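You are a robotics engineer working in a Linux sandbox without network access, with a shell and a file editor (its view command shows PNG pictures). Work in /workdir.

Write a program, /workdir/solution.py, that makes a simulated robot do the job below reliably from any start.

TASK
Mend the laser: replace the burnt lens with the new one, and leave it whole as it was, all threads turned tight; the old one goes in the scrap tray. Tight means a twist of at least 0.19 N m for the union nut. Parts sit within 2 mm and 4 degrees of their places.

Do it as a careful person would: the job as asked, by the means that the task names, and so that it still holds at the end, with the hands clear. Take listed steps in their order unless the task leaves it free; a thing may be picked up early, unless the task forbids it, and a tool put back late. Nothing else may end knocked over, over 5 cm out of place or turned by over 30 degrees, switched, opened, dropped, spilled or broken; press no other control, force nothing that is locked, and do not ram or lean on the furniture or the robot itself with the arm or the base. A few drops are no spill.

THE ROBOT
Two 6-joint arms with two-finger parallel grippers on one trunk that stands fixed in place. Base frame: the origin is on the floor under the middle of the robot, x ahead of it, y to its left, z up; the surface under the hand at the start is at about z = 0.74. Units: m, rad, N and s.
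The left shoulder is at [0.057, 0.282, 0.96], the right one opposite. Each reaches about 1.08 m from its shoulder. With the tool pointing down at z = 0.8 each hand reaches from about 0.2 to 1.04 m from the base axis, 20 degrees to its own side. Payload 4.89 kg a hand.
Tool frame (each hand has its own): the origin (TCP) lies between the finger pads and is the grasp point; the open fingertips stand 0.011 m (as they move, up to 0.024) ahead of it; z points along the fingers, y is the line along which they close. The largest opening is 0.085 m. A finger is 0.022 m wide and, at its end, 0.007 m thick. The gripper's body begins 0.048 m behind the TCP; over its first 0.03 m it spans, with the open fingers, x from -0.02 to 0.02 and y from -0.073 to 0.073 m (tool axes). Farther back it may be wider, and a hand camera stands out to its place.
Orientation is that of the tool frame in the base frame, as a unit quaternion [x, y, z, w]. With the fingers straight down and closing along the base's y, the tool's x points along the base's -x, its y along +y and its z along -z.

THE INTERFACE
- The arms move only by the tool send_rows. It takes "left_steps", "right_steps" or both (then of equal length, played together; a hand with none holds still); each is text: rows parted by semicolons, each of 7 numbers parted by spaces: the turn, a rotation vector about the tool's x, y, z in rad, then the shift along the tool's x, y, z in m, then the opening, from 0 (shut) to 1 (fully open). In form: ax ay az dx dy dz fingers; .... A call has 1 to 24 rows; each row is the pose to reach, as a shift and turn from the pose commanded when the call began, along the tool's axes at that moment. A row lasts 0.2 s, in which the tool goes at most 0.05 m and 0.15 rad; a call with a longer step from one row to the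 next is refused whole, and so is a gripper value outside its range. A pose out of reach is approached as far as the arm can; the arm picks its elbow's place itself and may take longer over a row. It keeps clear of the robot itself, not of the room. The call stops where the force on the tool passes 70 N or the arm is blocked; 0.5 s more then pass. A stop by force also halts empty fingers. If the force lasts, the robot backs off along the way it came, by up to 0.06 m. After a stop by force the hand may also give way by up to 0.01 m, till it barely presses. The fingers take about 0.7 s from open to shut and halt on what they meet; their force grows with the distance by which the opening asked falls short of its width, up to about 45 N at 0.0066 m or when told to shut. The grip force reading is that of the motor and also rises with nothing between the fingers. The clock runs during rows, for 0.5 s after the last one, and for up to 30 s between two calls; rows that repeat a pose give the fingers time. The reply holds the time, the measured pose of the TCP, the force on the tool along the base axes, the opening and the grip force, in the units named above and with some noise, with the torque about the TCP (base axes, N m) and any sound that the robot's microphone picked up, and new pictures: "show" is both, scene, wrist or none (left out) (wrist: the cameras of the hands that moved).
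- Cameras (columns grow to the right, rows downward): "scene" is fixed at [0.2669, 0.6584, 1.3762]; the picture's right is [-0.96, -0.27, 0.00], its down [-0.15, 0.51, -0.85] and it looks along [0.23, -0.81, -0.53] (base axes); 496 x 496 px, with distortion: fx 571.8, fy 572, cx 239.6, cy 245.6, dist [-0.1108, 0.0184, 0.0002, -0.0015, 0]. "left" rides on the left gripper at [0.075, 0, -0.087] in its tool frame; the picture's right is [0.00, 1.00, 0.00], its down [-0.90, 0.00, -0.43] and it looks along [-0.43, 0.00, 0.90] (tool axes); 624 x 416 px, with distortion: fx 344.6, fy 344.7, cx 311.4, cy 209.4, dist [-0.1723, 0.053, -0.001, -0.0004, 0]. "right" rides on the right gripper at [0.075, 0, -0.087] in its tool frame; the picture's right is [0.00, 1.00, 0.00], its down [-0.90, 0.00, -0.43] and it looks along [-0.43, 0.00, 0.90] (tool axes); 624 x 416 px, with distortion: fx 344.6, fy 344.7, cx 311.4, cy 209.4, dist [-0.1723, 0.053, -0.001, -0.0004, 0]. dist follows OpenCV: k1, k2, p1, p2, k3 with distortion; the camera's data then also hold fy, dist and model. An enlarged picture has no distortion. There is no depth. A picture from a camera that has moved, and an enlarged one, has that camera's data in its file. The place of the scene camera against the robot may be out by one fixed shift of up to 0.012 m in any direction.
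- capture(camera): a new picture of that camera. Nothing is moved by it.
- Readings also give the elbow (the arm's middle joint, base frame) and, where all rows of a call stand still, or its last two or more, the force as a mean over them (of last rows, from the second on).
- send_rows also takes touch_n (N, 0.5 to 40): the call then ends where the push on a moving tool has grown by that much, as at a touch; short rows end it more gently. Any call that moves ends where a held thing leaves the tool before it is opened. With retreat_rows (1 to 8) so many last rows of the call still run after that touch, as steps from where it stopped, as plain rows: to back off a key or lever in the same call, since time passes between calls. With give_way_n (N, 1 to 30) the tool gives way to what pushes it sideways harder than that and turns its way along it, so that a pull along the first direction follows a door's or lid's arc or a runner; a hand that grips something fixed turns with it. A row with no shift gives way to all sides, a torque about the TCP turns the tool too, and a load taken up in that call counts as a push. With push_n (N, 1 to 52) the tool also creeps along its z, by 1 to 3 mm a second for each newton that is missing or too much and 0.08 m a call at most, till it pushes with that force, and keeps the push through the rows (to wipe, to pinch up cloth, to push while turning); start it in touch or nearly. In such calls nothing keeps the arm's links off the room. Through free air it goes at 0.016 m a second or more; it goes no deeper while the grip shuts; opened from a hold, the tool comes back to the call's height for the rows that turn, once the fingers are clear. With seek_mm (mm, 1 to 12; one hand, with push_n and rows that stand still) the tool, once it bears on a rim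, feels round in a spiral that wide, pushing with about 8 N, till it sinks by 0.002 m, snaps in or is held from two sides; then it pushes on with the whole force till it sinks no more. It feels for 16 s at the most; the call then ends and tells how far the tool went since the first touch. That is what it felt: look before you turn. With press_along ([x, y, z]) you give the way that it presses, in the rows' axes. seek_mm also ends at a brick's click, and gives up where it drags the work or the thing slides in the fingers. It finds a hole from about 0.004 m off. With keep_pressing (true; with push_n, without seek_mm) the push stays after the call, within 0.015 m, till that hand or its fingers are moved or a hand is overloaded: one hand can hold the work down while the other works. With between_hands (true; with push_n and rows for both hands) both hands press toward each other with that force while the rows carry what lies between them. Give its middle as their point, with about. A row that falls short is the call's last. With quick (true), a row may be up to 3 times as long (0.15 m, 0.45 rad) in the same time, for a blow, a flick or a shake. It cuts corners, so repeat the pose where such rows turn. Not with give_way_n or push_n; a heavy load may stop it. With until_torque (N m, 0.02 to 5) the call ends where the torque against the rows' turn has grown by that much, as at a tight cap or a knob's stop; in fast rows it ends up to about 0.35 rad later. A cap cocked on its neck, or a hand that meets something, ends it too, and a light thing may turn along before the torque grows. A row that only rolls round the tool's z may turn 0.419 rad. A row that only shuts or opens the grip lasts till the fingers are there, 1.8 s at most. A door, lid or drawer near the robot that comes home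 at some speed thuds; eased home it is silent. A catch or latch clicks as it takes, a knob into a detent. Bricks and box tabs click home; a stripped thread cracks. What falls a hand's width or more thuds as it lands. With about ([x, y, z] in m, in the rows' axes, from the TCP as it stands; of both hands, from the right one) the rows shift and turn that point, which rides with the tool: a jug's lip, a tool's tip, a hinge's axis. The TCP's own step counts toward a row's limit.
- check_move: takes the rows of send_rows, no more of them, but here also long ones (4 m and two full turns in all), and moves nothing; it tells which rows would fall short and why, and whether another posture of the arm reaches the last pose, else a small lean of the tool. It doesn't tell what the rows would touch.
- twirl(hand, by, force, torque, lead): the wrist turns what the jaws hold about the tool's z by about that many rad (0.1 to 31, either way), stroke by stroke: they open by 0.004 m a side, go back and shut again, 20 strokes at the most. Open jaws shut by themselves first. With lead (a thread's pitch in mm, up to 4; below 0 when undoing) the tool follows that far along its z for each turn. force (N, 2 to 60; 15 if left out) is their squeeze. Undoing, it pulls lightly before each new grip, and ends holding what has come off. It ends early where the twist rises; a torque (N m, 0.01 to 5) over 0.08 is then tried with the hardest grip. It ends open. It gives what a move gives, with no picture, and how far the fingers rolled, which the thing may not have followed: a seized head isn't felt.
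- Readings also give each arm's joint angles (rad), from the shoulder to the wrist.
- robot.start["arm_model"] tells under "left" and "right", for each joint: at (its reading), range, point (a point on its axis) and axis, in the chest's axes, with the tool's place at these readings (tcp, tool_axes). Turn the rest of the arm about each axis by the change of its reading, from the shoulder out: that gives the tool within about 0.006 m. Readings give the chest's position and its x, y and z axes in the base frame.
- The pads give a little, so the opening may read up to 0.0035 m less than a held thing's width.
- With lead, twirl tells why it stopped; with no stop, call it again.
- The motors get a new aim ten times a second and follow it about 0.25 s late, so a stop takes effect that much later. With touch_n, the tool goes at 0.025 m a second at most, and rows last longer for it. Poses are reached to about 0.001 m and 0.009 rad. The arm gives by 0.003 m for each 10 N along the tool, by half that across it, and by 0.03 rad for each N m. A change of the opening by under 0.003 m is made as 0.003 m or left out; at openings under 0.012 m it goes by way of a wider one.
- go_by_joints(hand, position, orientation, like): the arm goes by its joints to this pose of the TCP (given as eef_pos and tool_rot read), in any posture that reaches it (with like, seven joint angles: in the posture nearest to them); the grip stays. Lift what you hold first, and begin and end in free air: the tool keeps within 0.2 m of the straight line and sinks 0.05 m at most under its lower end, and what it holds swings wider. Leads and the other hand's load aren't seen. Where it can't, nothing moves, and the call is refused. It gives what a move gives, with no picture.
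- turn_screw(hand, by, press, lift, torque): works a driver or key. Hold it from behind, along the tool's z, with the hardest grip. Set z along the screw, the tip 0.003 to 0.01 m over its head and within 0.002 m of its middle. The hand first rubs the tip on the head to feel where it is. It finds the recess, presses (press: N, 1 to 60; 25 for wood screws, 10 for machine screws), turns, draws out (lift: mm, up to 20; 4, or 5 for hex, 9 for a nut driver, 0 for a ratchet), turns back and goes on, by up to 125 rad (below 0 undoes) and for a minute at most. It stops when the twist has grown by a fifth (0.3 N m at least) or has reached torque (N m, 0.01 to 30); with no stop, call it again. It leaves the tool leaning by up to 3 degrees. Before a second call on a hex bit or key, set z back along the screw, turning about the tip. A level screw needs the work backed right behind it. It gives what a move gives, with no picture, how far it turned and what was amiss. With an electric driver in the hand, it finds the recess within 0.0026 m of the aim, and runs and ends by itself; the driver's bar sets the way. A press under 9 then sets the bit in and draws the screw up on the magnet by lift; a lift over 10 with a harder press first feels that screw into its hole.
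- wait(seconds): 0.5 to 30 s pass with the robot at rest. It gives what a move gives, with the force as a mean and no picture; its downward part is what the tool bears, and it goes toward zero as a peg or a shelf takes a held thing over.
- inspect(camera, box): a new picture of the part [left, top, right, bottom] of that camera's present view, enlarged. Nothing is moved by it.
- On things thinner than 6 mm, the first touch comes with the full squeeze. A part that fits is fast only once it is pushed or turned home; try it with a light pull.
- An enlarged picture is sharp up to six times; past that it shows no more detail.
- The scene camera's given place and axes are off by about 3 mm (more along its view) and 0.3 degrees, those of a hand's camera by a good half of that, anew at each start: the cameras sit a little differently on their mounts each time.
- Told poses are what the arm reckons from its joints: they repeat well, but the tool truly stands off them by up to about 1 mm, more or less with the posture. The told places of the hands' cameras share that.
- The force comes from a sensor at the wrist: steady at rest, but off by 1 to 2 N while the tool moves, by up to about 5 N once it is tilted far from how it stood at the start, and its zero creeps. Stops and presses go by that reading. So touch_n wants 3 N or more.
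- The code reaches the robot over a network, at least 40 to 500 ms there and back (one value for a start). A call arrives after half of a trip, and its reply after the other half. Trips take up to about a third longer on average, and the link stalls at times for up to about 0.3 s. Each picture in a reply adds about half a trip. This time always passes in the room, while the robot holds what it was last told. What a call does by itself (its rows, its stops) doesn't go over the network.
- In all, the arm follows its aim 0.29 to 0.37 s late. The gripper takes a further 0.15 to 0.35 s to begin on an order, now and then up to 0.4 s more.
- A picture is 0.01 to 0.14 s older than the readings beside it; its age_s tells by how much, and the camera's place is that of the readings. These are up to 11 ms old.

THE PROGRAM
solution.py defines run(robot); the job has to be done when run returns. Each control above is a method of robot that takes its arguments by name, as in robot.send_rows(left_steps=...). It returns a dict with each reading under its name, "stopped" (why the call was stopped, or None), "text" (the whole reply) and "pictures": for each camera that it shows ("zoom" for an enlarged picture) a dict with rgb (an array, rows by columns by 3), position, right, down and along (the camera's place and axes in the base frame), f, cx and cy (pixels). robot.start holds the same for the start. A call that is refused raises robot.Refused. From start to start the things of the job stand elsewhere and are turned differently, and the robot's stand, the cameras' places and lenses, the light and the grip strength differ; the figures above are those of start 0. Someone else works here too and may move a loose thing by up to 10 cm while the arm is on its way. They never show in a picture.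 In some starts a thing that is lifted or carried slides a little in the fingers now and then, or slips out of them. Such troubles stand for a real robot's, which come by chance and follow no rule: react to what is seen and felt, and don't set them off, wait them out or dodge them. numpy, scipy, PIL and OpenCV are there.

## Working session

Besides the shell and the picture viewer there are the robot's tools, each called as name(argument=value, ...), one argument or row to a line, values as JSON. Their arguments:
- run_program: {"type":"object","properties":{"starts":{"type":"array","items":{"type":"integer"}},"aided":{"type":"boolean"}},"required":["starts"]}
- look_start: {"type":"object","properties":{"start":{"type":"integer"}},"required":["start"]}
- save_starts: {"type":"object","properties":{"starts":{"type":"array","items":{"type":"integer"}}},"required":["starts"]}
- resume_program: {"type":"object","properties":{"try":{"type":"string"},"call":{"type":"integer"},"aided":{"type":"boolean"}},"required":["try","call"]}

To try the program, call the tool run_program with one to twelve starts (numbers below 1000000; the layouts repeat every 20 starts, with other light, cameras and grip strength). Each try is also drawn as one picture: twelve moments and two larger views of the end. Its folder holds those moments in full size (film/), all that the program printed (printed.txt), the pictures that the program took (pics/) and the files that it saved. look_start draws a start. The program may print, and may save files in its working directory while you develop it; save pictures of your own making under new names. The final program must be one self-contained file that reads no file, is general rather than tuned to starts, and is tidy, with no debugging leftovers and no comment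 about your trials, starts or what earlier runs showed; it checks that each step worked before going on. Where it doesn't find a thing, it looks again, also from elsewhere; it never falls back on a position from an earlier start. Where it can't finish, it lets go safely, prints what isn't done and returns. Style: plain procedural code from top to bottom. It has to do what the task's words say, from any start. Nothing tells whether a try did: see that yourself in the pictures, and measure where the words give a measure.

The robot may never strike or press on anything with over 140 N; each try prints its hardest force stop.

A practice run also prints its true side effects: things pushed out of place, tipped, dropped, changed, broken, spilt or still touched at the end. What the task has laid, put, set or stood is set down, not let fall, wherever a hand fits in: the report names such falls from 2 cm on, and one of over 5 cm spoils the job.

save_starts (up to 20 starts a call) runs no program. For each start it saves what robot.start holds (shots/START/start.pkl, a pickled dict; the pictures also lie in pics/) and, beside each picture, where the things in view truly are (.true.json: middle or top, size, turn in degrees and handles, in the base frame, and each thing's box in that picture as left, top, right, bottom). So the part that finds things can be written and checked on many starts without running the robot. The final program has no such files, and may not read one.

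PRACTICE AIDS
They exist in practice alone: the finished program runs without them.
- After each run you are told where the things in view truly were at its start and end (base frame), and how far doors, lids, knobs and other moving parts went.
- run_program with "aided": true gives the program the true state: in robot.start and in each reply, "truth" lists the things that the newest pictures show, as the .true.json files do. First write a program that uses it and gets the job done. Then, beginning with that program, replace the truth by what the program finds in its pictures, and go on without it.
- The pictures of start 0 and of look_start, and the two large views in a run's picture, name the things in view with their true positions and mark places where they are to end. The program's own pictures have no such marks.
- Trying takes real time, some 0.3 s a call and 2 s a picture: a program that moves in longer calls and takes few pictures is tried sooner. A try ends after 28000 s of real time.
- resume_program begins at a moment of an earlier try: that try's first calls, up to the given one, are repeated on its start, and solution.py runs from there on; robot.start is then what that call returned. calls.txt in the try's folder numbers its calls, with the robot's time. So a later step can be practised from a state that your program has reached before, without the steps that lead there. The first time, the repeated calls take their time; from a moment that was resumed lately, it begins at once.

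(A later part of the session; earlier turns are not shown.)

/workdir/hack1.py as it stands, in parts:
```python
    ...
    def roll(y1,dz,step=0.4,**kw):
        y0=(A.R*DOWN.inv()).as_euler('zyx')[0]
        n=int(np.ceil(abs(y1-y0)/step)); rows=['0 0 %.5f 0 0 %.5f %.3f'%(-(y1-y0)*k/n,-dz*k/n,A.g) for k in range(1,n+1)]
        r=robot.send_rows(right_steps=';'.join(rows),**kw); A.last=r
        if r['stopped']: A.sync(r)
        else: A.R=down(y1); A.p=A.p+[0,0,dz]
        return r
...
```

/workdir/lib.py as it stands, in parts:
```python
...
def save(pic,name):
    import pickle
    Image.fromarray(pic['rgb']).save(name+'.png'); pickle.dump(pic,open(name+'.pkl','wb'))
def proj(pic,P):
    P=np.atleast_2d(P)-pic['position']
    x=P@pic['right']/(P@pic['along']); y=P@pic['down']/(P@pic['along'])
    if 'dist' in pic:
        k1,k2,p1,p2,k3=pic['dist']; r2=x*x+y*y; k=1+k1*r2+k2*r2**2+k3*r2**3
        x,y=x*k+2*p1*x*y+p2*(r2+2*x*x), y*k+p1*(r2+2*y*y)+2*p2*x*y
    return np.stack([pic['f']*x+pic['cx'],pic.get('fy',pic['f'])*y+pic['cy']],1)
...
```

View /workdir/v/m.png

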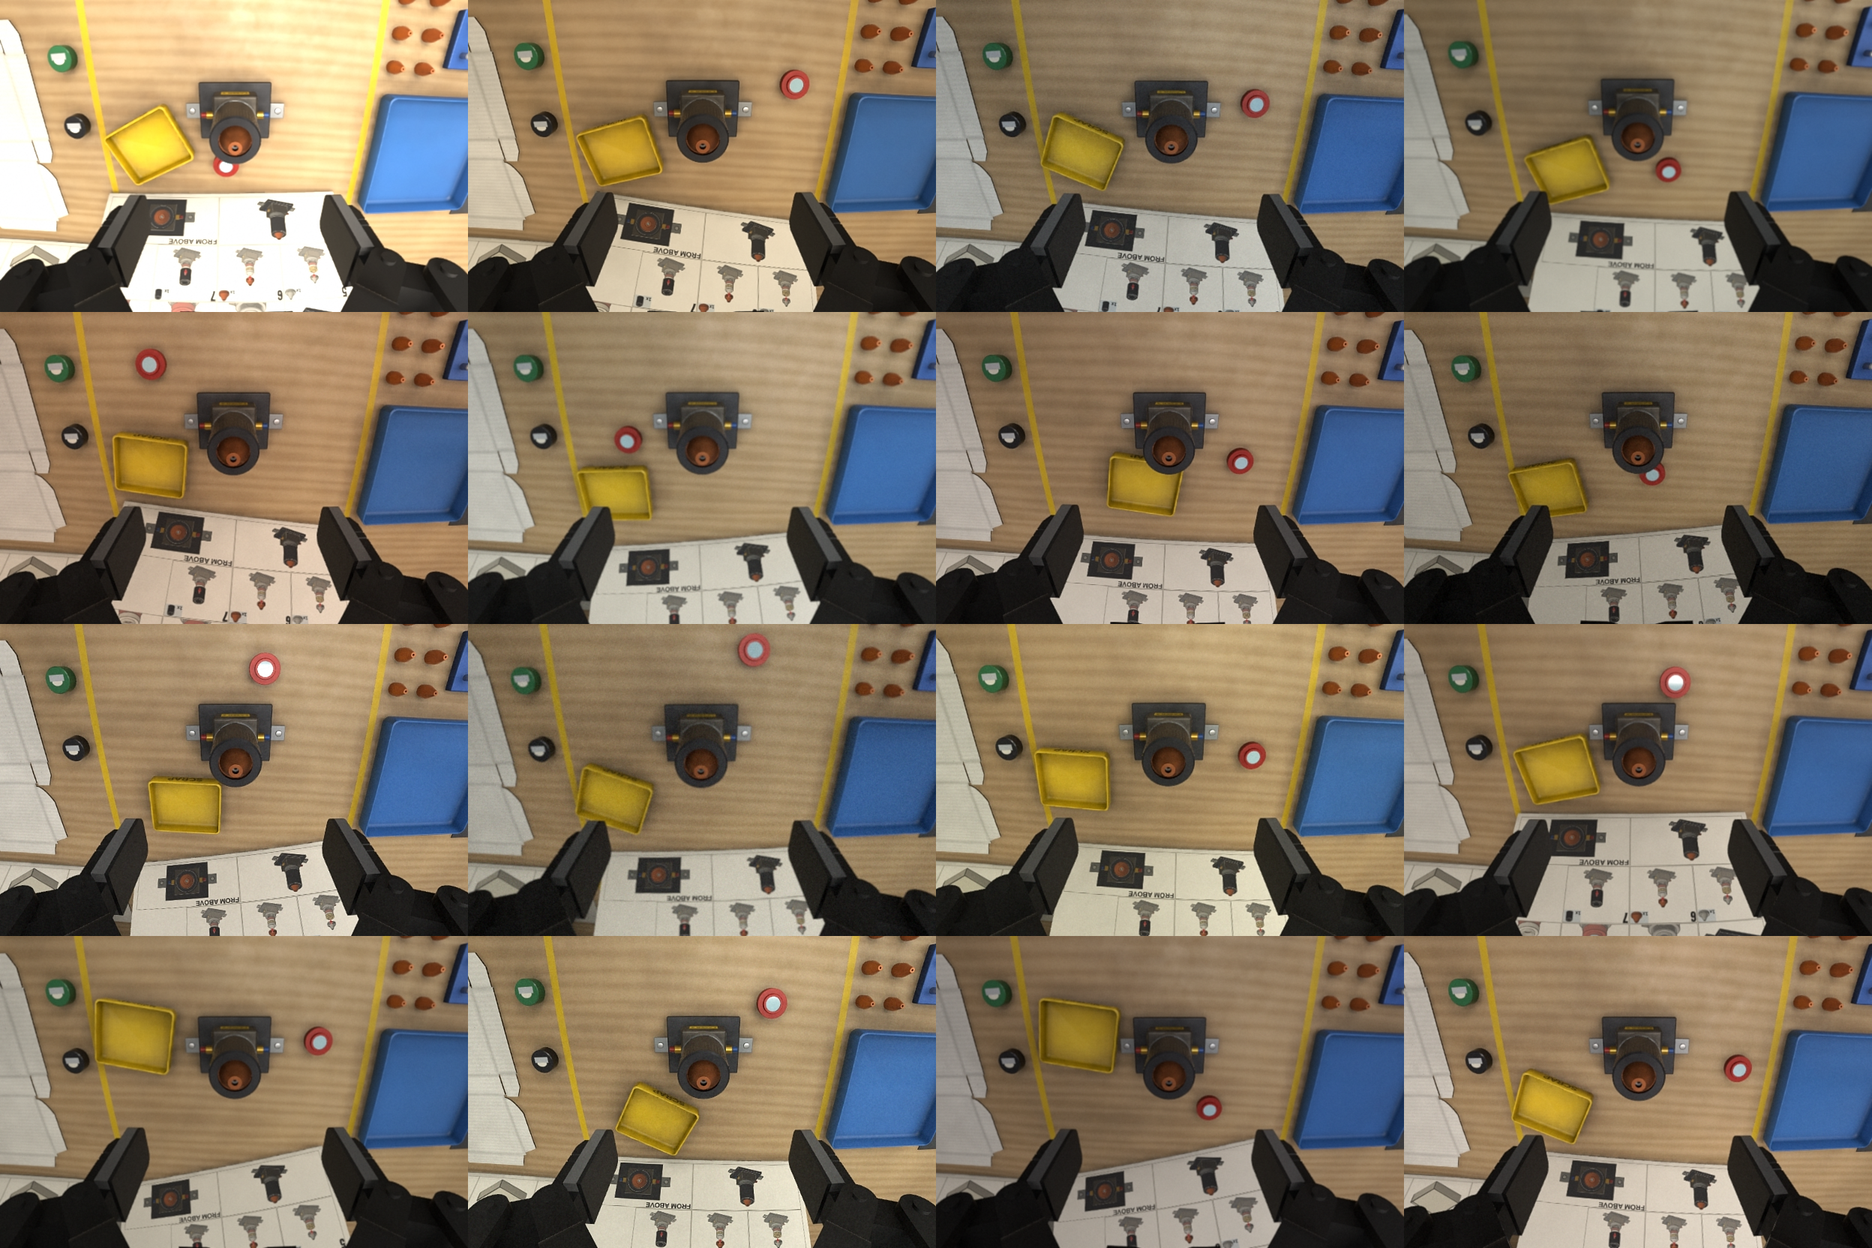

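```bash
cd /workdir && cat > devlib.py <<'EOF'
import json, glob, pickle, numpy as np, cv2
from PIL import Image
def load(f):
    d=json.load(open(f[:-4]+'.json')); d={k:(np.array(v,float) if isinstance(v,list) else v) for k,v in d.items()}
    d['rgb']=np.array(Image.open(f).convert('RGB')); d['file']=f; return d
def truth0(s):
    T={}
    for f in glob.glob(f'/workdir/shots/{s%20}/pics/*.true.json'):
        for o in json.load(open(f))['things']: T[o['name']]=o
    return T
def sheet(ims,n,out,scale=1):
    h=max(i.shape[0] for i in ims); w=max(i.shape[1] for i in ims)
    m=np.zeros((-(-len(ims)//n)*h,n*w,3),np.uint8)
    for k,i in enumerate(ims): m[k//n*h:k//n*h+i.shape[0],k%n*w:k%n*w+i.shape[1]]=i
    if scale!=1: m=cv2.resize(m,None,fx=scale,fy=scale,interpolation=cv2.INTER_AREA)
    Image.fromarray(m).save(out)
EOF
cat > t1.py <<'EOF'
from devlib import *
from lib import proj
np.set_printoptions(precision=2,suppress=True,linewidth=200)
def wood(rgb):
    p=rgb[::4,::4].reshape(-1,3).astype(np.float32); h=cv2.cvtColor(p[None]/255,cv2.COLOR_RGB2HSV)[0]
    m=(h[:,0]>12)&(h[:,0]<60)&(h[:,1]>.2)&(h[:,1]<.62)&(h[:,2]>.25)
    return np.median(p[m],0),m.mean()
for f in sorted(glob.glob('runs/009*/pics/002_right.png')+glob.glob('runs/010*/pics/002_right.png')):
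    s=int(f.split('start')[1].split('/')[0]); T=truth0(s); pic=load(f); w,fr=wood(pic['rgb'])
    hsv=cv2.cvtColor((pic['rgb']/w*[.7,.56,.4]).astype(np.float32),cv2.COLOR_RGB2HSV); hsv[...,0]=(hsv[...,0]+90)%360-90
    c=np.array(T['union nut']['centre'][:2]); a=np.linspace(0,6.28,40)
    def ring(c,r,z):
        uv=proj(pic,np.c_[c[0]+r*np.cos(a),c[1]+r*np.sin(a),z+0*a]).round().astype(int); v=hsv[uv[:,1].clip(0,415),uv[:,0].clip(0,623)]
        m=np.median(v,0); return '%4.0f %.2f %.2f |'%tuple(m)
    out='%2d w%s %.2f '%(s,w.astype(int),fr)+'nut'+ring(c,.024,.875)+'cone'+ring(c,.012,.88)
    if 'new lens' in T: l=T['new lens']['centre']; out+='red'+ring(l,.018,.752)+'glass'+ring(l,.004,.756)
    if 'scrap tray' in T: out+='tray'+ring(T['scrap tray']['centre'],.015,.744)
    print(out)
EOF
python3 t1.py; python3 -c "
from devlib import *
print(truth0(8)['scrap tray'])"
```

```text
 0 w[251 208 150] 0.50 nut  14 0.09 0.24 |cone  21 0.67 0.36 |red   5 0.71 0.59 |glass  13 0.04 0.71 |tray  55 0.74 0.71 |
 1 w[172 138  96] 0.56 nut  23 0.12 0.23 |cone  21 0.71 0.35 |red   5 0.65 0.73 |glass 173 0.11 0.84 |tray  44 0.77 0.85 |
 2 w[137 118  91] 0.48 nut  12 0.07 0.24 |cone  21 0.70 0.39 |red   4 0.66 0.73 |glass 171 0.11 0.84 |tray  44 0.78 0.89 |
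 3 w[134 113  85] 0.49 nut  29 0.10 0.25 |cone  21 0.71 0.33 |red   6 0.74 0.67 |glass 163 0.11 0.90 |tray  45 0.78 0.90 |
 5 w[169 132  95] 0.60 nut  16 0.11 0.21 |cone  21 0.72 0.34 |red   4 0.71 0.62 |glass 164 0.09 0.76 |tray  44 0.80 0.79 |
{'name': 'scrap tray', 'centre': [0.534, -0.134, 0.752], 'size': [0.12, 0.1, 0.025], 'yaw': -115.0, 'tilt': 0, 'foot_top_z': [0.74, 0.765], 'box': [-7, 17, 41, 114]}Traceback (most recent call last):
  File "/workdir/t1.py", line 17, in <module>
    if 'scrap tray' in T: out+='tray'+ring(T['scrap tray']['centre'],.015,.744)
                                           ~~~~~~~~~~~~~~~^^^^^^^^^^
KeyError: 'centre'
```

```bash
cd /workdir && cat > vis.py <<'EOF'
import cv2
import numpy as np
from scipy.spatial.transform import Rotation

UP = np.array([0.0, 0.0, 1.0])

def ramp(x, zero, one):
    return np.clip((x - zero) / (one - zero), 0, 1)

def colours(rgb):
    """How much each pixel looks like each material, with the table's wood as the reference for light and cast."""
    image = cv2.GaussianBlur(rgb.astype(np.float32) / 255, (0, 0), 0.8)
    hue, sat, val = cv2.split(cv2.cvtColor(image, cv2.COLOR_RGB2HSV))
    woody = (hue > 12) & (hue < 60) & (sat > 0.2) & (sat < 0.6) & (val > 0.25)
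    wood = np.median(image[woody], axis=0) if woody.mean() > 0.03 else np.array([0.7, 0.56, 0.4])
    burnt_out = image[..., 0] > 0.97
    hue, sat, val = cv2.split(cv2.cvtColor((image / wood * [0.7, 0.56, 0.4]).astype(np.float32), cv2.COLOR_RGB2HSV))
    hue = (hue + 90) % 360 - 90
    lit = ramp(val, 0.1, 0.18)
    return {
        'wood': ramp(hue, 20, 25) * ramp(hue, 46 + 25 * burnt_out, 41 + 25 * burnt_out) * ramp(sat, 0.24, 0.3) * ramp(sat, 0.64, 0.57) * ramp(val, 0.3, 0.38),
        'red': ramp(hue, -25, -15) * ramp(hue, 15, 10) * ramp(sat, 0.2, 0.35) * lit,
        'copper': ramp(hue, 9, 14) * ramp(hue, 32, 27) * ramp(sat, 0.48, 0.58) * lit,
        'yellow': ramp(hue, 34, 39) * ramp(hue, 75, 65) * ramp(sat, 0.55, 0.66) * lit,
        'dark': ramp(val, 0.42, 0.3) * ramp(sat * val, 0.17, 0.11),
        'pale': ramp(sat, 0.34, 0.24) * ramp(val, 0.36, 0.5),
    }
EOF
cat > t2.py <<'EOF'
import sys
from devlib import *; from vis import *
ims=[]
for f in sys.argv[1:]:
    p=load(f); c=colours(p['rgb'])
    o=sum(c[k][...,None]*np.array(v) for k,v in dict(wood=(0,130,0),red=(255,0,0),copper=(255,130,0),yellow=(255,255,0),dark=(0,0,200),pale=(255,255,255)).items())
    ims+=[p['rgb'],o.clip(0,255).astype(np.uint8)]
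sheet(ims,4,'v/m.png',0.7)
EOF
ls runs/009_start0/pics/*right.png | tr '\n' ' '; python3 t2.py $(ls runs/009_start0/pics/*right.png | sed -n '2p;6p;7p;10p') $(ls runs/010_start13/pics/*right.png | sed -n '2p;6p;7p;10p') $(ls runs/010_start15/pics/*right.png | sed -n '2p;10p;11p;17p')
```

```text
runs/009_start0/pics/000_right.png runs/009_start0/pics/002_right.png runs/009_start0/pics/055_right.png runs/009_start0/pics/059_right.png runs/009_start0/pics/062_right.png runs/009_start0/pics/067_right.png runs/009_start0/pics/074_right.png runs/009_start0/pics/078_right.png runs/009_start0/pics/080_right.png runs/009_start0/pics/085_right.png runs/009_start0/pics/088_right.png runs/009_start0/pics/095_right.png runs/009_start0/pics/099_right.png runs/009_start0/pics/100_right.png runs/009_start0/pics/102_right.png runs/009_start0/pics/109_right.png runs/009_start0/pics/111_right.png runs/009_start0/pics/115_right.png runs/009_start0/pics/119_right.png runs/009_start0/pics/121_right.png runs/009_start0/pics/123_right.png runs/009_start0/pics/128_right.png runs/009_start0/pics/133_right.png runs/009_start0/pics/136_right.png runs/009_start0/pics/138_right.png runs/009_start0/pics/141_right.png runs/009_start0/pics/144_right.png runs/009_start0/pics/147_right.png runs/009_start0/pics/152_right.png runs/009_start0/pics/155_right.png runs/009_start0/pics/159_right.png 
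```

View /workdir/v/m.png

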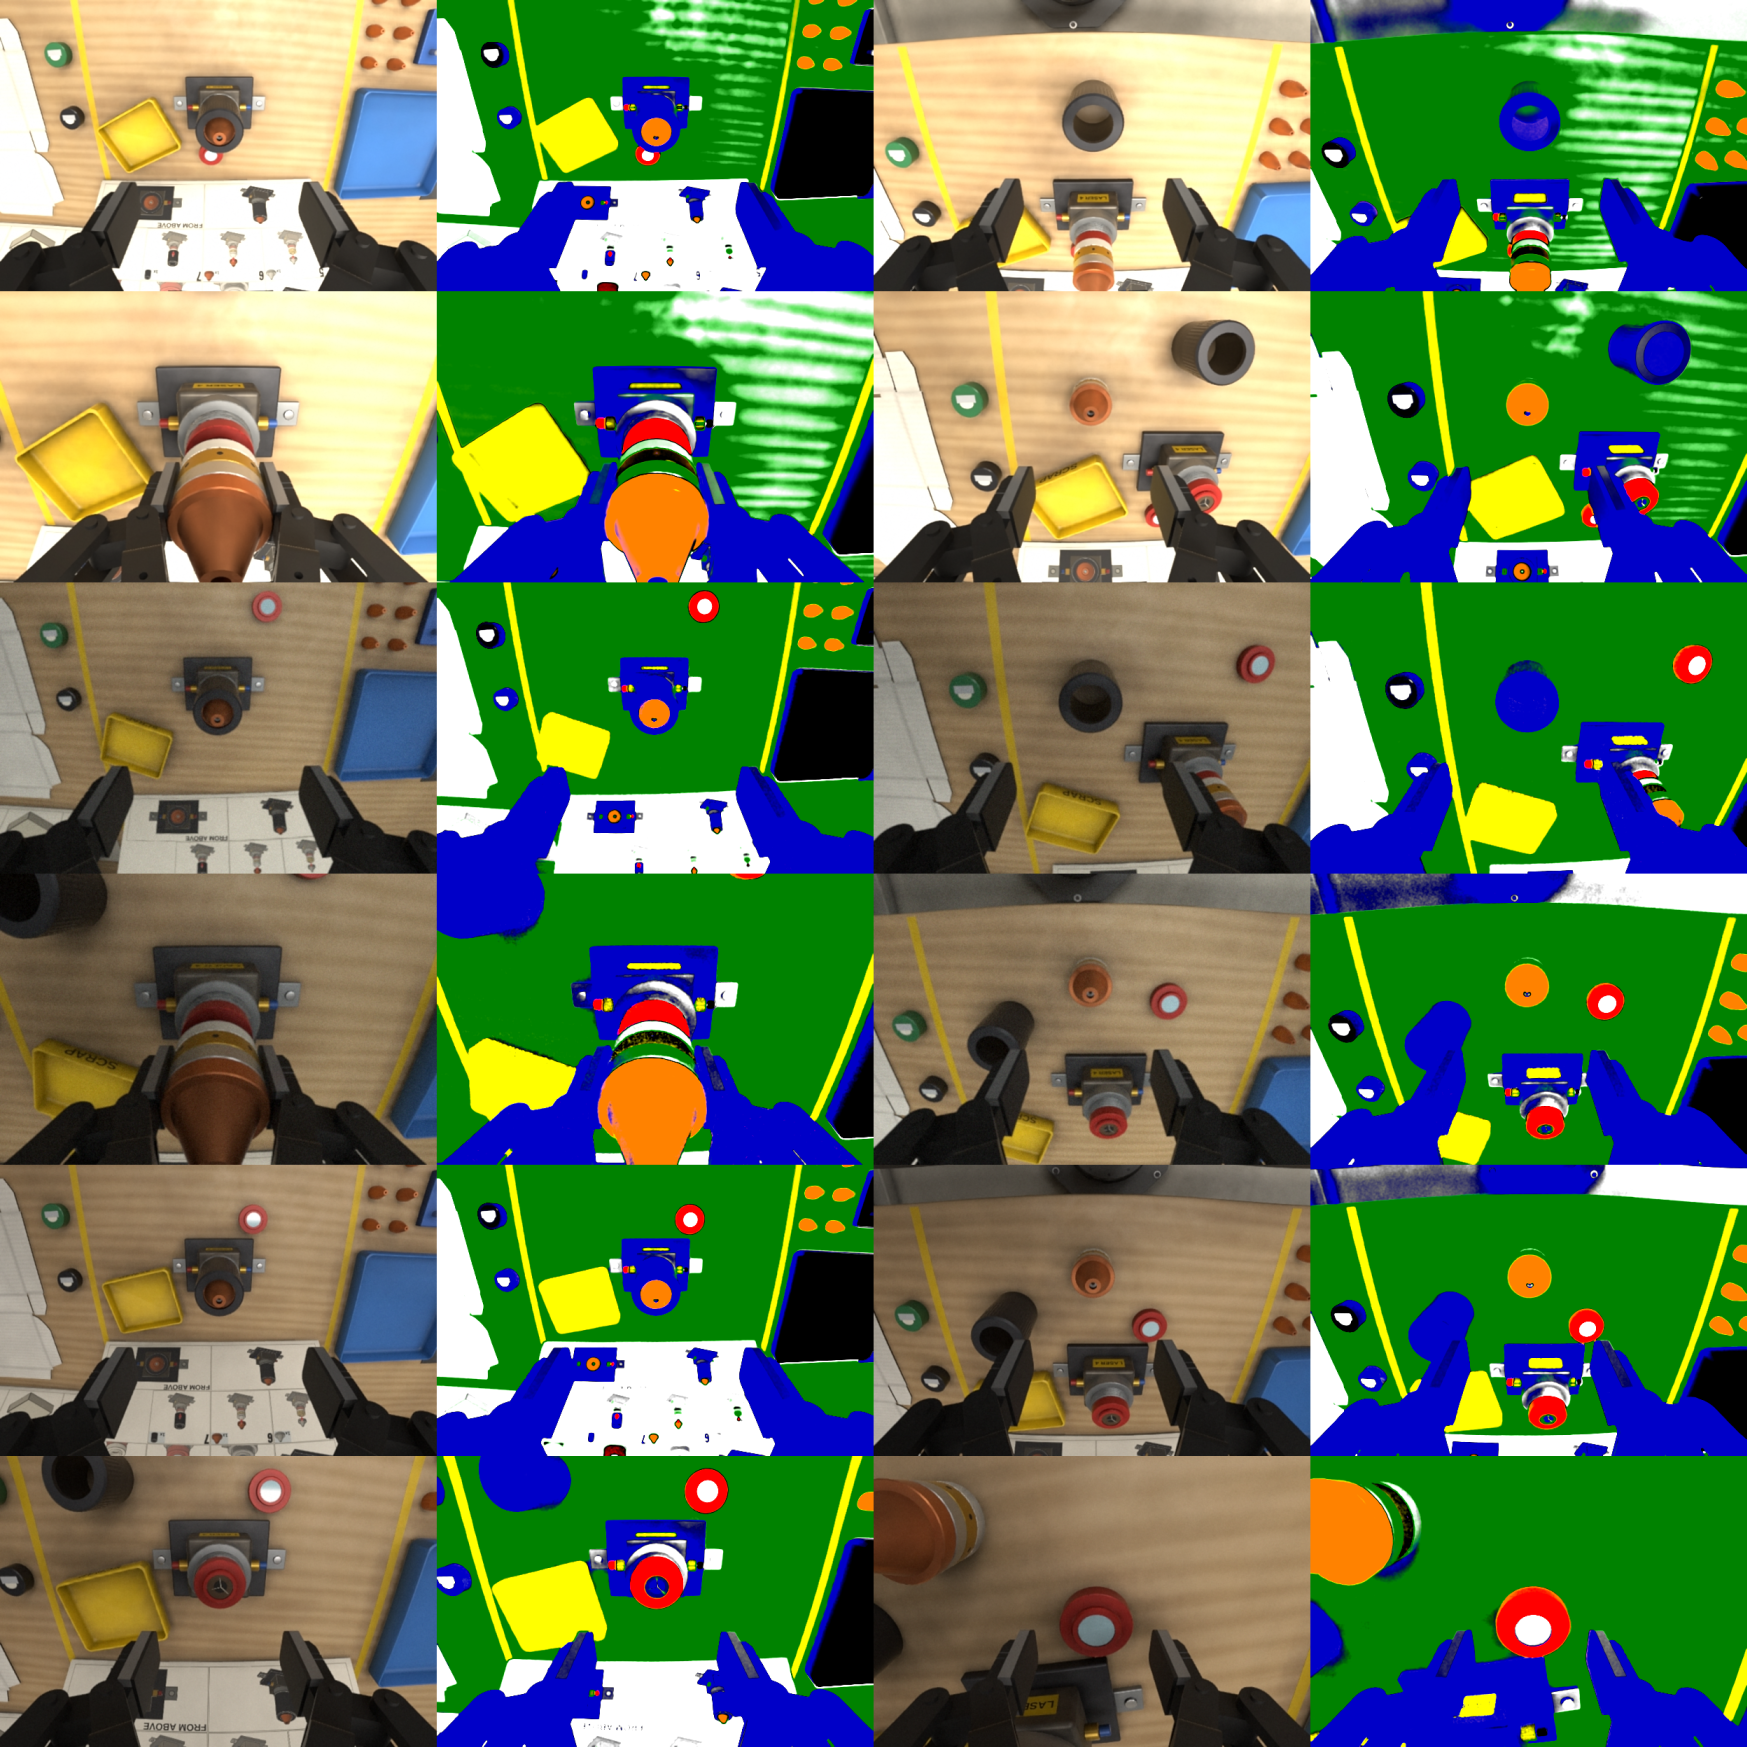

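```bash
cd /workdir && cat > t3.py <<'EOF'
import sys
from devlib import *
ims=[]
R='runs/010_start4/pics/'
fs=sorted(glob.glob(R+'*right.png'))
for k in (3,7,11,18):
    p=load(fs[k]); im=(255*(p['rgb']/255.)**0.6).astype(np.uint8)[150:416,195:428]
    ims.append(cv2.resize(im,None,fx=3.6,fy=3.6,interpolation=cv2.INTER_CUBIC))
sheet(ims,2,'v/m.png',0.85)
EOF
python3 t3.py
```

```text
(no output)
```

View /workdir/v/m.png

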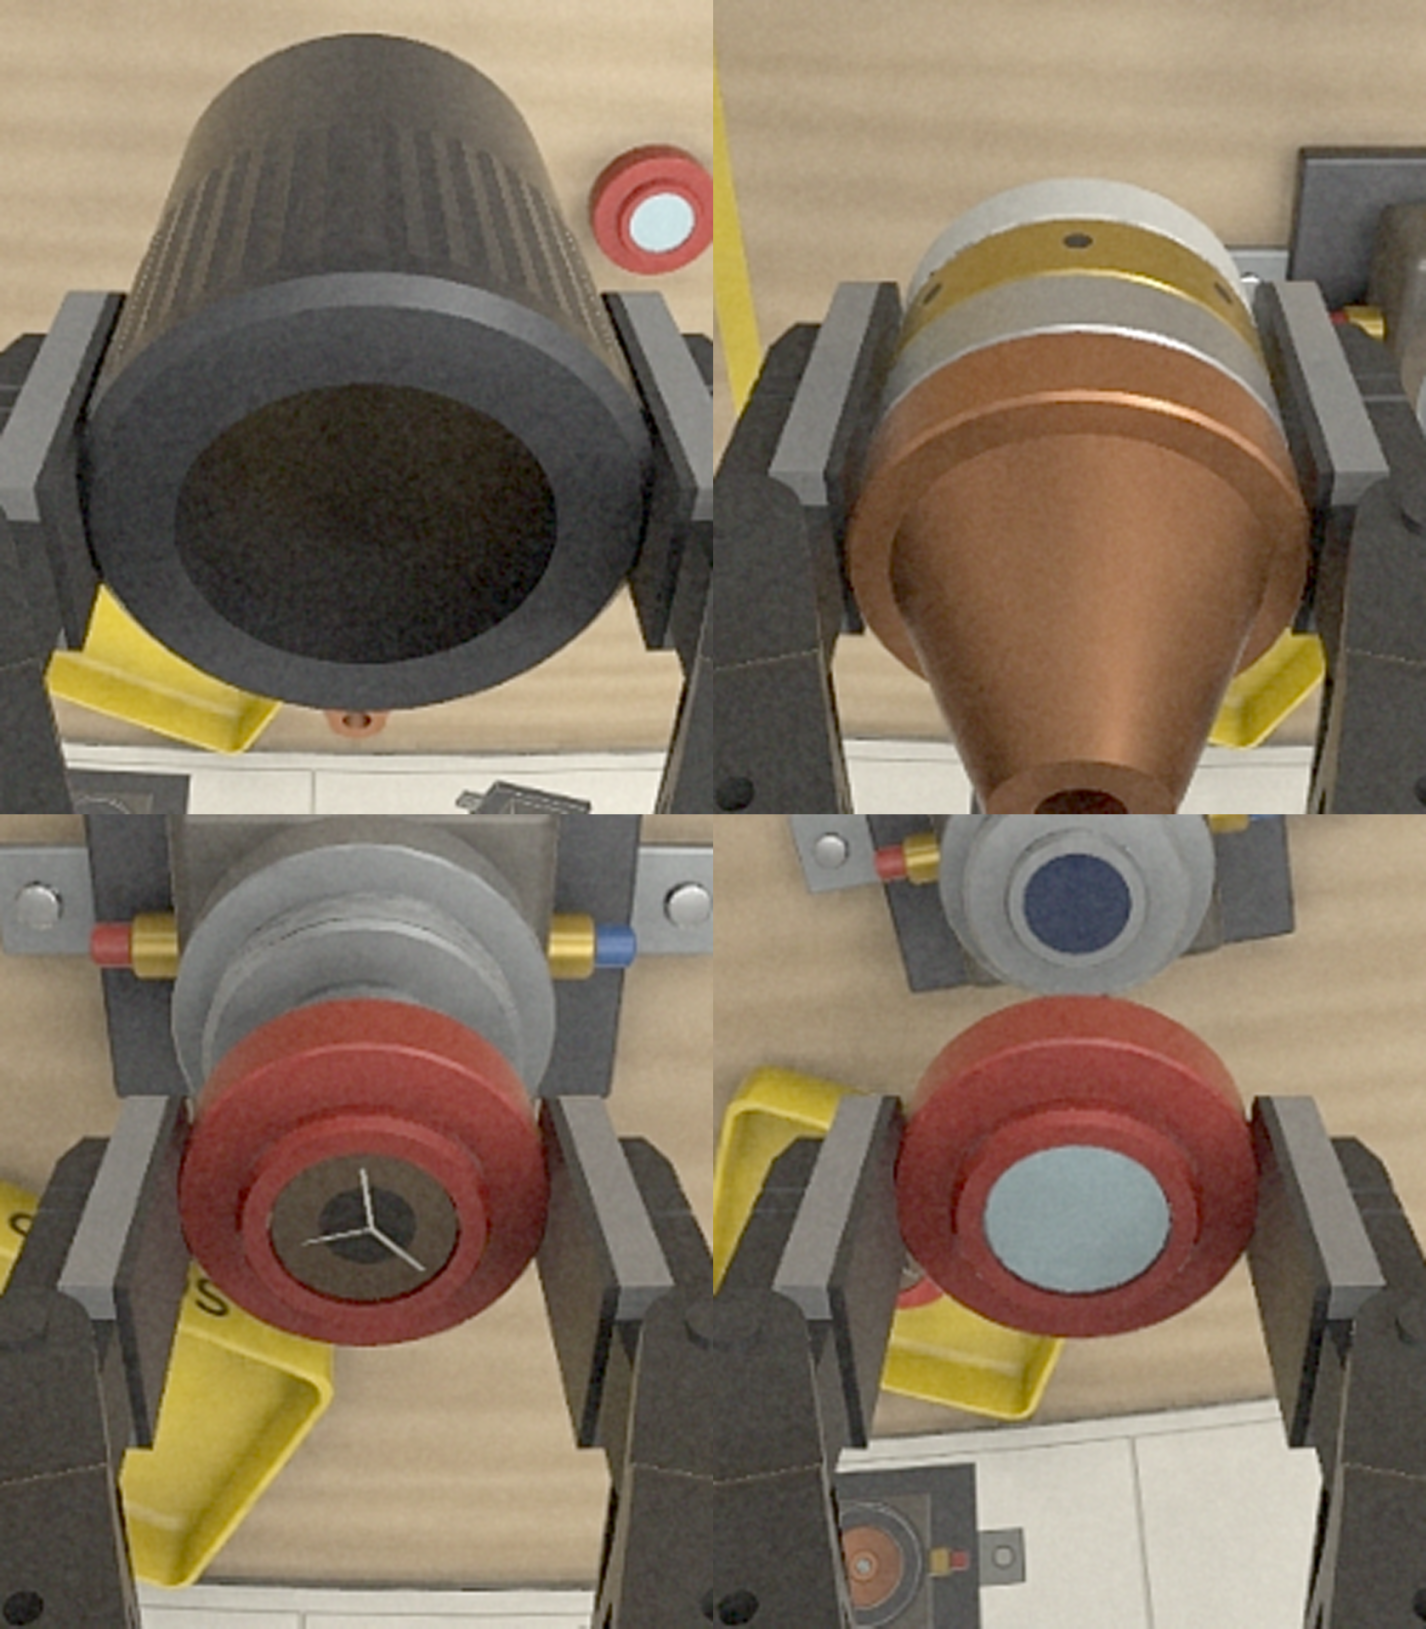

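```bash
cd /workdir && cat >> vis.py <<'EOF'

from scipy.ndimage import gaussian_filter, gaussian_filter1d

def project(pic, points):
    offset = points - pic['position']
    depth = np.maximum(offset @ pic['along'], 1e-3)
    x, y = offset @ pic['right'] / depth, offset @ pic['down'] / depth
    k1, k2, p1, p2, k3 = pic['dist']
    r2 = np.minimum(x * x + y * y, 3)
    k = 1 + r2 * (k1 + r2 * (k2 + r2 * k3))
    x, y = x * k + 2 * p1 * x * y + p2 * (r2 + 2 * x * x), y * k + p1 * (r2 + 2 * y * y) + 2 * p2 * x * y
    return np.stack([pic['f'] * x + pic['cx'], pic['fy'] * y + pic['cy']], -1)

def sample(image, uv, outside=0):
    flat = uv.reshape(-1, uv.shape[-2], 2).astype(np.float32)
    values = cv2.remap(image, flat, None, cv2.INTER_LINEAR, borderValue=outside)
    return values.reshape(uv.shape[:-1] + image.shape[2:])

MM = 0.001
PARTS = {
 'nut': dict(profile=[(29,0),(29,69),(27,71)], rims=[(29,0),(29,69),(27,71),(18.8,71)]),
 'head': dict(profile=[(29,0),(29,69),(27,71),(15,71),(6,89)], rims=[(29,69),(27,71),(18.8,71),(6,89),(3.5,89)]),
 'lens': dict(profile=[(22,0),(22,12),(14,12),(14,16)], rims=[(22,0),(21.8,11.8),(13.6,15.6),(10.3,16)]),
 'stack': dict(profile=[(22,0),(22,42),(18,42),(6,66)], rims=[(22,0),(22,10),(22,22),(22,32),(21.8,41.8),(18,42),(6,66),(3.5,66)]),
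}

def rims_in_sight(pic, part, foot, axis, count=96):
    side = np.cross(axis, pic['right']); side /= np.linalg.norm(side)
    angle = np.linspace(0, 2 * np.pi, count, endpoint=False)[:, None]
    outward = np.cos(angle) * side + np.sin(angle) * np.cross(axis, side)
    radius, height = np.array(part['rims']).T[:, :, None, None] * MM
    points = foot + height * axis + radius * outward
    sight = pic['position'] - points
    sight /= np.linalg.norm(sight, axis=-1, keepdims=True)
    ray = (points - foot)[:, :, None] + sight[:, :, None] * np.geomspace(0.002, 0.1, 16)[:, None]
    along = ray @ axis
    body_r, body_h = np.array(part['profile']).T * MM
    inside = np.linalg.norm(ray - along[..., None] * axis, axis=-1) < np.interp(along, body_h, body_r, 0, 0) - 0.0002
    uv = project(pic, points)
    seen = ~inside.any(-1) & (uv > 2).all(-1) & (uv < np.array(pic['rgb'].shape[1::-1]) - 3).all(-1)
    return points, uv, seen

def fit(pic, part, foot, axis, shifts, turns=(), dbg=None):
    """Move a part's rims onto the picture's edges. shifts and turns span the poses tried."""
    image = np.sqrt(pic['rgb'].astype(np.float32) + 6)
    moves = np.array([[*s, 0, 0, 0] for s in shifts] + [[0, 0, 0, *t] for t in turns])
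    random = np.random.default_rng(0)
    across = np.arange(-48, 48.1, 0.5)
    spread = np.eye(len(moves)) / 2
    lift = np.mean(part['rims'], 0)[1] * MM
    for blur in (2.0, 1.6, 1.2, 1.0, 0.8, 0.8):
        points, uv, seen = rims_in_sight(pic, part, foot, axis)
        if seen.sum() < 30:
            return foot, axis, 0.0
        normal = (np.roll(uv, 1, 1) - np.roll(uv, -1, 1))[..., ::-1] * [1, -1]
        normal /= np.linalg.norm(normal, axis=-1, keepdims=True) + 1e-9
        strip = sample(image, uv[:, :, None] + normal[:, :, None] * across[:, None])
        edge = np.linalg.norm(gaussian_filter(strip, (0, 1, 1.6, 0), (0, 0, 1, 0), mode='wrap'), axis=-1)[seen]
        edge = edge / (edge + 0.1)
        ridge = gaussian_filter1d(edge, 2 * blur - 1) - gaussian_filter1d(edge, 4 + 4 * blur)
        middle = foot + lift * axis
        moved = points[seen] + 0.01 * (moves[:, None, :3] + np.cross(moves[:, None, 3:], points[seen] - middle))
        slope = ((project(pic, moved) - uv[seen]) * normal[seen]).sum(-1) / 0.01
        tried = random.normal(size=(2000, len(moves))) @ spread
        column = np.rint((tried @ slope - across[0]) * 2).astype(int).clip(0, len(across) - 1)
        score = ridge[np.arange(len(ridge)), column].mean(1)
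        order = np.argsort(-score)
        best = tried[order[:1 if blur > 1 else 10]].mean(0)
        spread = np.linalg.cholesky(np.cov(tried[order[:60]].T)).T * 1.2
        step = best @ moves
        axis = Rotation.from_rotvec(step[3:]).apply(axis)
        foot = middle + step[:3] - lift * axis
    if dbg is not None: dbg.update(ridge=ridge, seen=seen, column=column[order[0]])
    return foot, axis, score[order[0]]
EOF
cat >> devlib.py <<'EOF'
def toolframe(p):
    a=np.arctan2(.43,.9); 
    x=-np.cos(a)*p['down']-np.sin(a)*p['along']; z=-np.sin(a)*p['down']+np.cos(a)*p['along']; y=p['right']
    return p['position']-.075*x+.087*z,np.stack([x,y,z],1)
def overlay(pic,part,foot,axis,half=None,scale=None,size=380,txt=''):
    import vis
    pts,uv,seen=vis.rims_in_sight(pic,part,foot,axis)
    c=(uv.reshape(-1,2).min(0)+uv.reshape(-1,2).max(0))/2; half=half or np.ptp(uv.reshape(-1,2),axis=0).max()*.6; k=size/2/half
    M=np.array([[k,0,size/2-k*c[0]],[0,k,size/2-k*c[1]]])
    im=cv2.warpAffine((255*(pic['rgb']/255.)**0.7).astype(np.uint8),M,(size,size),flags=cv2.INTER_CUBIC)
    for q in uv[:,::2][seen[:,::2]]: cv2.circle(im,tuple(np.rint((M@[*q,1])*8).astype(int)),6,(0,255,0),-1,cv2.LINE_AA,3)
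    cv2.putText(im,txt,(3,14),0,.45,(0,0,255),1,cv2.LINE_AA)
    return im
EOF
cat > t4.py <<'EOF'
import sys,time
from devlib import *; from vis import *
np.set_printoptions(precision=1,suppress=True,linewidth=200)
ims=[]
for R in ['runs/009_start0','runs/010_start13','runs/010_start15','runs/010_start4']:
  fs=sorted(glob.glob(R+'/pics/*right.png'))
  for k,n,d in ((3,'nut',.058),(7,'stack',.0245),(11,'lens',.024),(18,'lens',.0245)):
    p=load(fs[k]); t,M=toolframe(p); t0=time.time()
    f,a,q=fit(p,PARTS[n],t+M@[0,0,d],-M[:,2],[M[:,0]*.006,M[:,1]*.003,M[:,2]*.006],[M[:,1]*.1])
    e=M.T@(f-t)*1000-[0,0,d*1000]; tl=np.degrees(a@M[:,0])
    ims.append(overlay(p,PARTS[n],f,a,txt='%s %.1f q%.2f %.2fs'%(e,tl,q,time.time()-t0)))
sheet(ims,4,'v/m.png')
EOF
python3 t4.py
```

```text
(no output)
```

View /workdir/v/m.png

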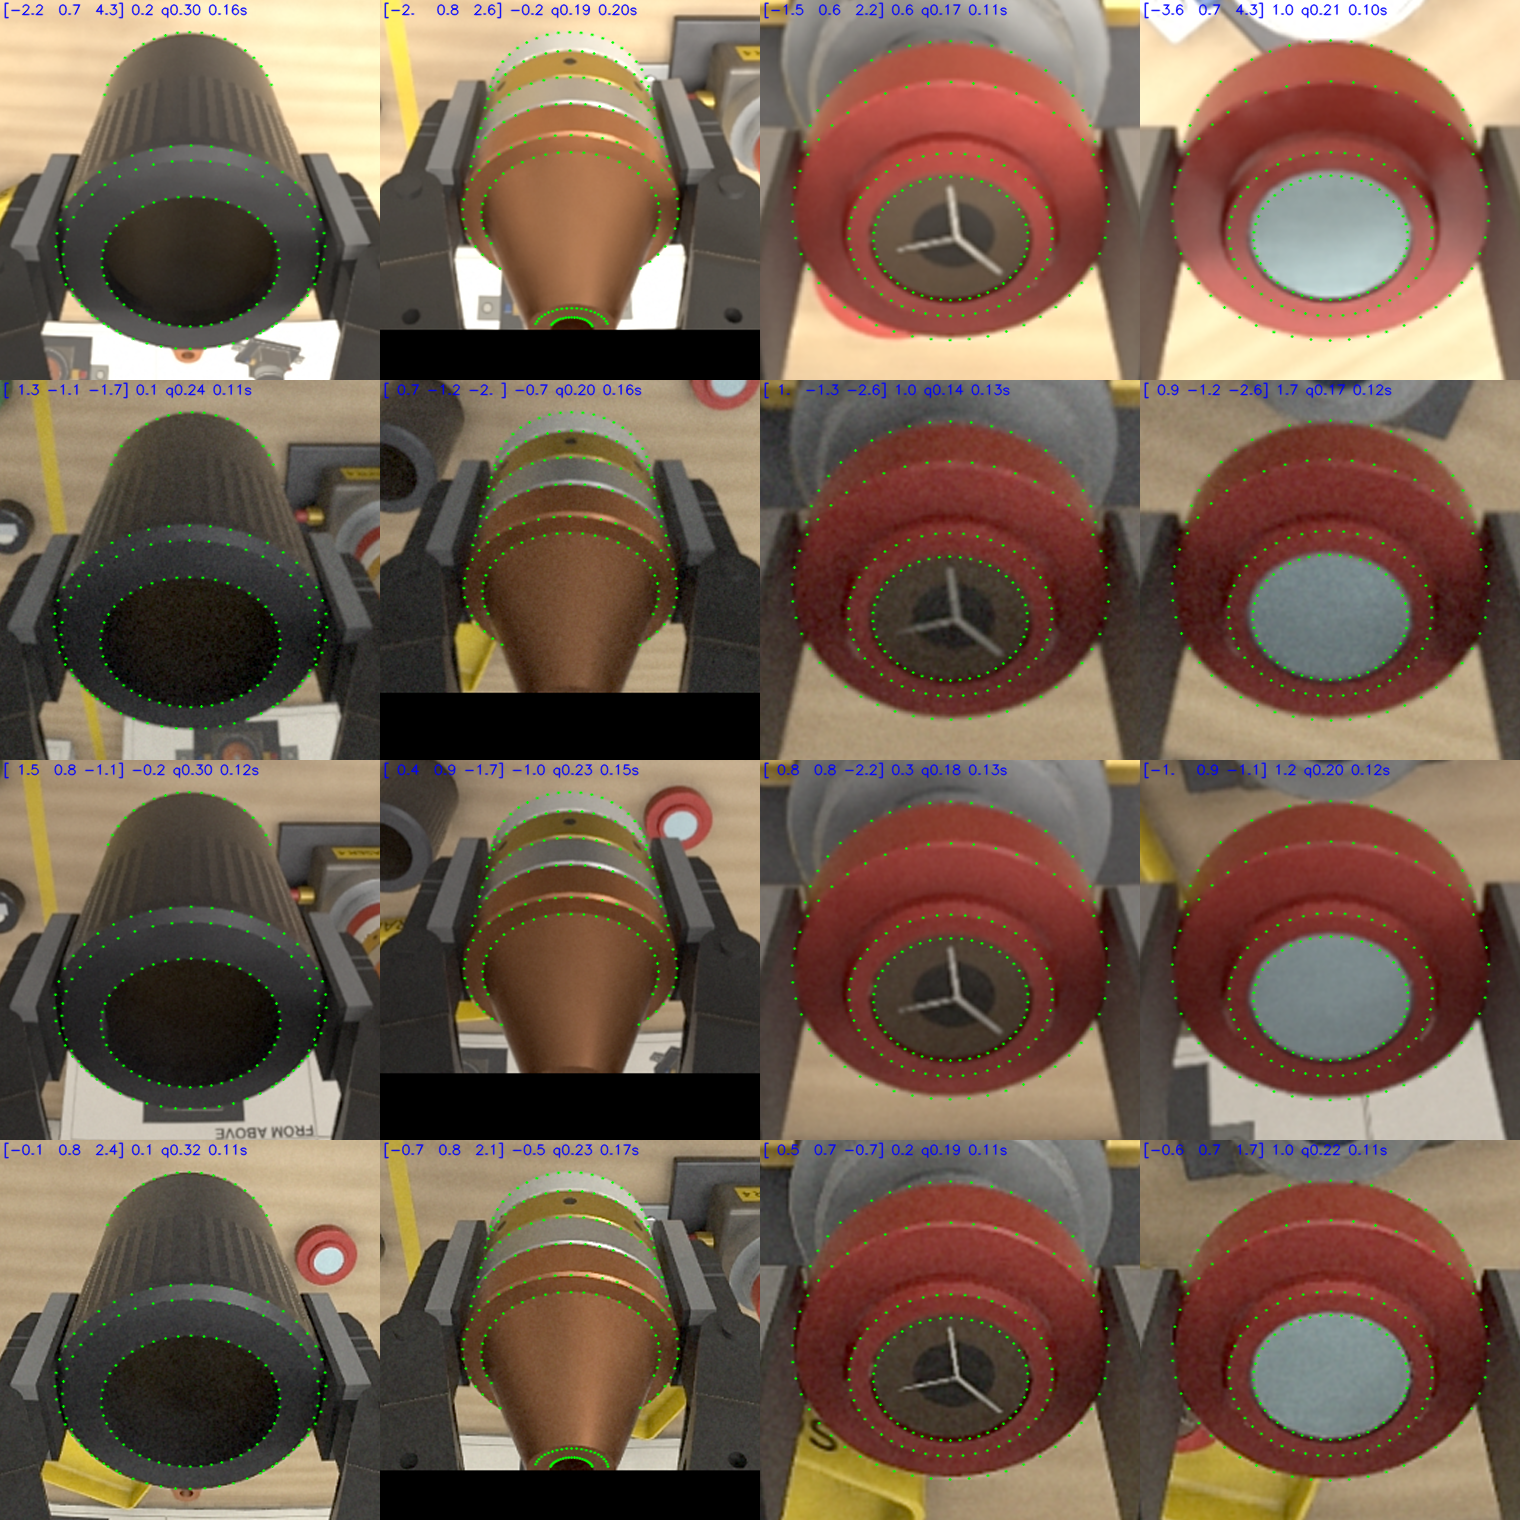

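```bash
cd /workdir && cat > t5.py <<'EOF'
import sys,time
from devlib import *; from vis import *
import vis
np.set_printoptions(precision=1,suppress=True,linewidth=200)
# edge response over (r,z) for each part, poses from camera offset measured on the nut
acc={n:[] for n in ('nut','stack','lens')}
rs=np.arange(2,32,.2); zs={'nut':np.arange(-4,76,.2),'stack':np.arange(-4,70,.2),'lens':np.arange(-4,20,.2)}
out={}
for R in sorted(glob.glob('runs/009*')+glob.glob('runs/010*')):
  fs=sorted(glob.glob(R+'/pics/*right.png'))
  if len(fs)<25: continue
  row=[]
  for k,n,d in ((2,'nut',.058),(3,'nut',.058),(6,'stack',.0245),(7,'stack',.0245),(11,'lens',.024),(12,'lens',.024),(17,'lens',.0245),(18,'lens',.0245)):
    p=load(fs[k]); t,M=toolframe(p)
    f,a,q=fit(p,PARTS[n],t+M@[0,0,d],-M[:,2],[M[:,0]*.006,M[:,1]*.003,M[:,2]*.006],[M[:,1]*.1])
    e=M.T@(f-t)*1000-[0,0,d*1000]; row.append('%4.1f %4.1f %4.1f|'%(e[0],e[2],np.degrees(a@M[:,0])))
    if k in (3,7,12,18) : acc[n].append((p,f,a))
  print(R[-7:].rjust(7),''.join(row))
pickle.dump(acc,open('v/acc.pkl','wb'))
EOF
python3 t5.py
```

```text
_start0 -2.5  4.2  0.5|-2.2  4.3  0.2|-2.2  2.6  0.0|-2.0  2.6 -0.2|-1.5  2.2  0.6|-1.8  2.4  1.1|-3.8  4.3  3.1|-3.6  4.3  1.0|
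_start1  0.3  2.4  0.0| 0.3  2.5 -0.0| 0.0  1.9 -0.3|-0.1  2.0 -0.2| 1.3  1.8  0.5| 1.2  1.8  0.8|-1.8  2.5  1.7|-1.6  2.3  1.5|
_start2 -0.7  1.4  0.4|-0.7  1.7  0.4|-0.7  1.4 -0.4|-0.6  1.3 -0.5| 0.1 -0.2  1.1|-0.1 -0.1  1.2|-0.6  1.8  1.5|-0.3  1.5  1.2|
_start3  1.8  2.6 -0.4| 1.8  2.7 -0.4| 1.4  2.2 -1.1| 1.0  2.6 -0.7| 2.2  1.9  1.0| 2.5  1.4  1.4| 1.1  1.5  0.9| 0.8  2.1  1.1|
_start5 -0.3  2.0 -0.0|-0.2  2.1 -0.3|-1.8  1.8 -0.4|-1.7  1.8 -0.5| 0.1  0.5  0.3|-0.5  1.1  0.9|-2.5  1.7  1.2|-2.7  2.0  1.6|
_start7 -0.4  1.5  1.5|-0.5  1.8  1.4|-1.2  2.8 -0.7|-1.5  3.0 -0.5| 0.1  1.2  1.0| 0.1  1.3  0.7|-0.2  0.6  1.4|-0.5  1.3  1.2|
start10 -1.8  3.3  0.4|-1.7  3.3  0.3|-1.0  3.6 -0.5|-0.9  3.6 -0.6|-0.6  3.8  0.7|-1.1  4.4  1.8|-0.9  2.4  0.7|-1.2  2.9  0.9|
start11 -2.8  5.1  0.1|-2.7  5.3 -0.1|-1.2  4.7 -0.9|-1.0  4.5 -0.9| 0.3  3.7  0.9|-0.4  4.7  1.2|-0.8  4.3  1.5|-0.7  4.2  1.4|
start12  1.2 -0.2  0.2| 1.3 -0.2 -0.0| 0.3 -0.5 -0.3| 0.4 -0.6 -0.4| 0.5 -2.0  0.7| 0.4 -2.1  0.9| 1.9 -0.6  1.1| 1.9 -0.5  0.6|
start13  1.4 -1.9  0.2| 1.3 -1.7  0.1| 0.6 -2.0 -0.6| 0.7 -2.0 -0.7| 1.0 -2.6  1.0| 0.5 -2.3  1.6| 0.9 -2.5  1.4| 0.9 -2.6  1.7|
start15  1.3 -1.2 -0.0| 1.5 -1.1 -0.2| 0.3 -1.5 -0.9| 0.4 -1.7 -1.0| 0.8 -2.2  0.3| 0.3 -1.9  1.5|-0.8 -1.5  1.1|-1.0 -1.1  1.2|
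start16  0.6  2.4  0.3| 0.6  2.4  0.3|-0.2  2.0 -0.1|-0.3  2.2 -0.0| 0.1  1.2  0.7|-1.0  2.4  0.5| 0.2  1.6  1.5| 0.3  1.4  2.0|
_start4 -0.2  2.3  0.3|-0.1  2.4  0.1|-0.8  2.1 -0.3|-0.7  2.1 -0.5| 0.5 -0.7  0.2|-0.2  0.2  0.9|-1.0  2.1  1.2|-0.6  1.7  1.0|
_start6 -1.2  3.4 -0.0|-1.1  3.6 -0.2|-1.3  3.2 -0.9|-1.7  3.4 -0.5|-0.4  2.3  0.7|-0.8  2.8  0.8|-0.5  3.1  2.0|-0.5  3.1  2.8|
_start8  0.2 -3.4  0.4| 0.2 -3.4  0.4| 0.7 -4.6 -0.4| 0.8 -4.6 -0.5|-0.4 -4.4  0.9|-0.4 -4.5  1.2| 0.9 -3.8  1.3| 0.9 -3.6  1.2|
```

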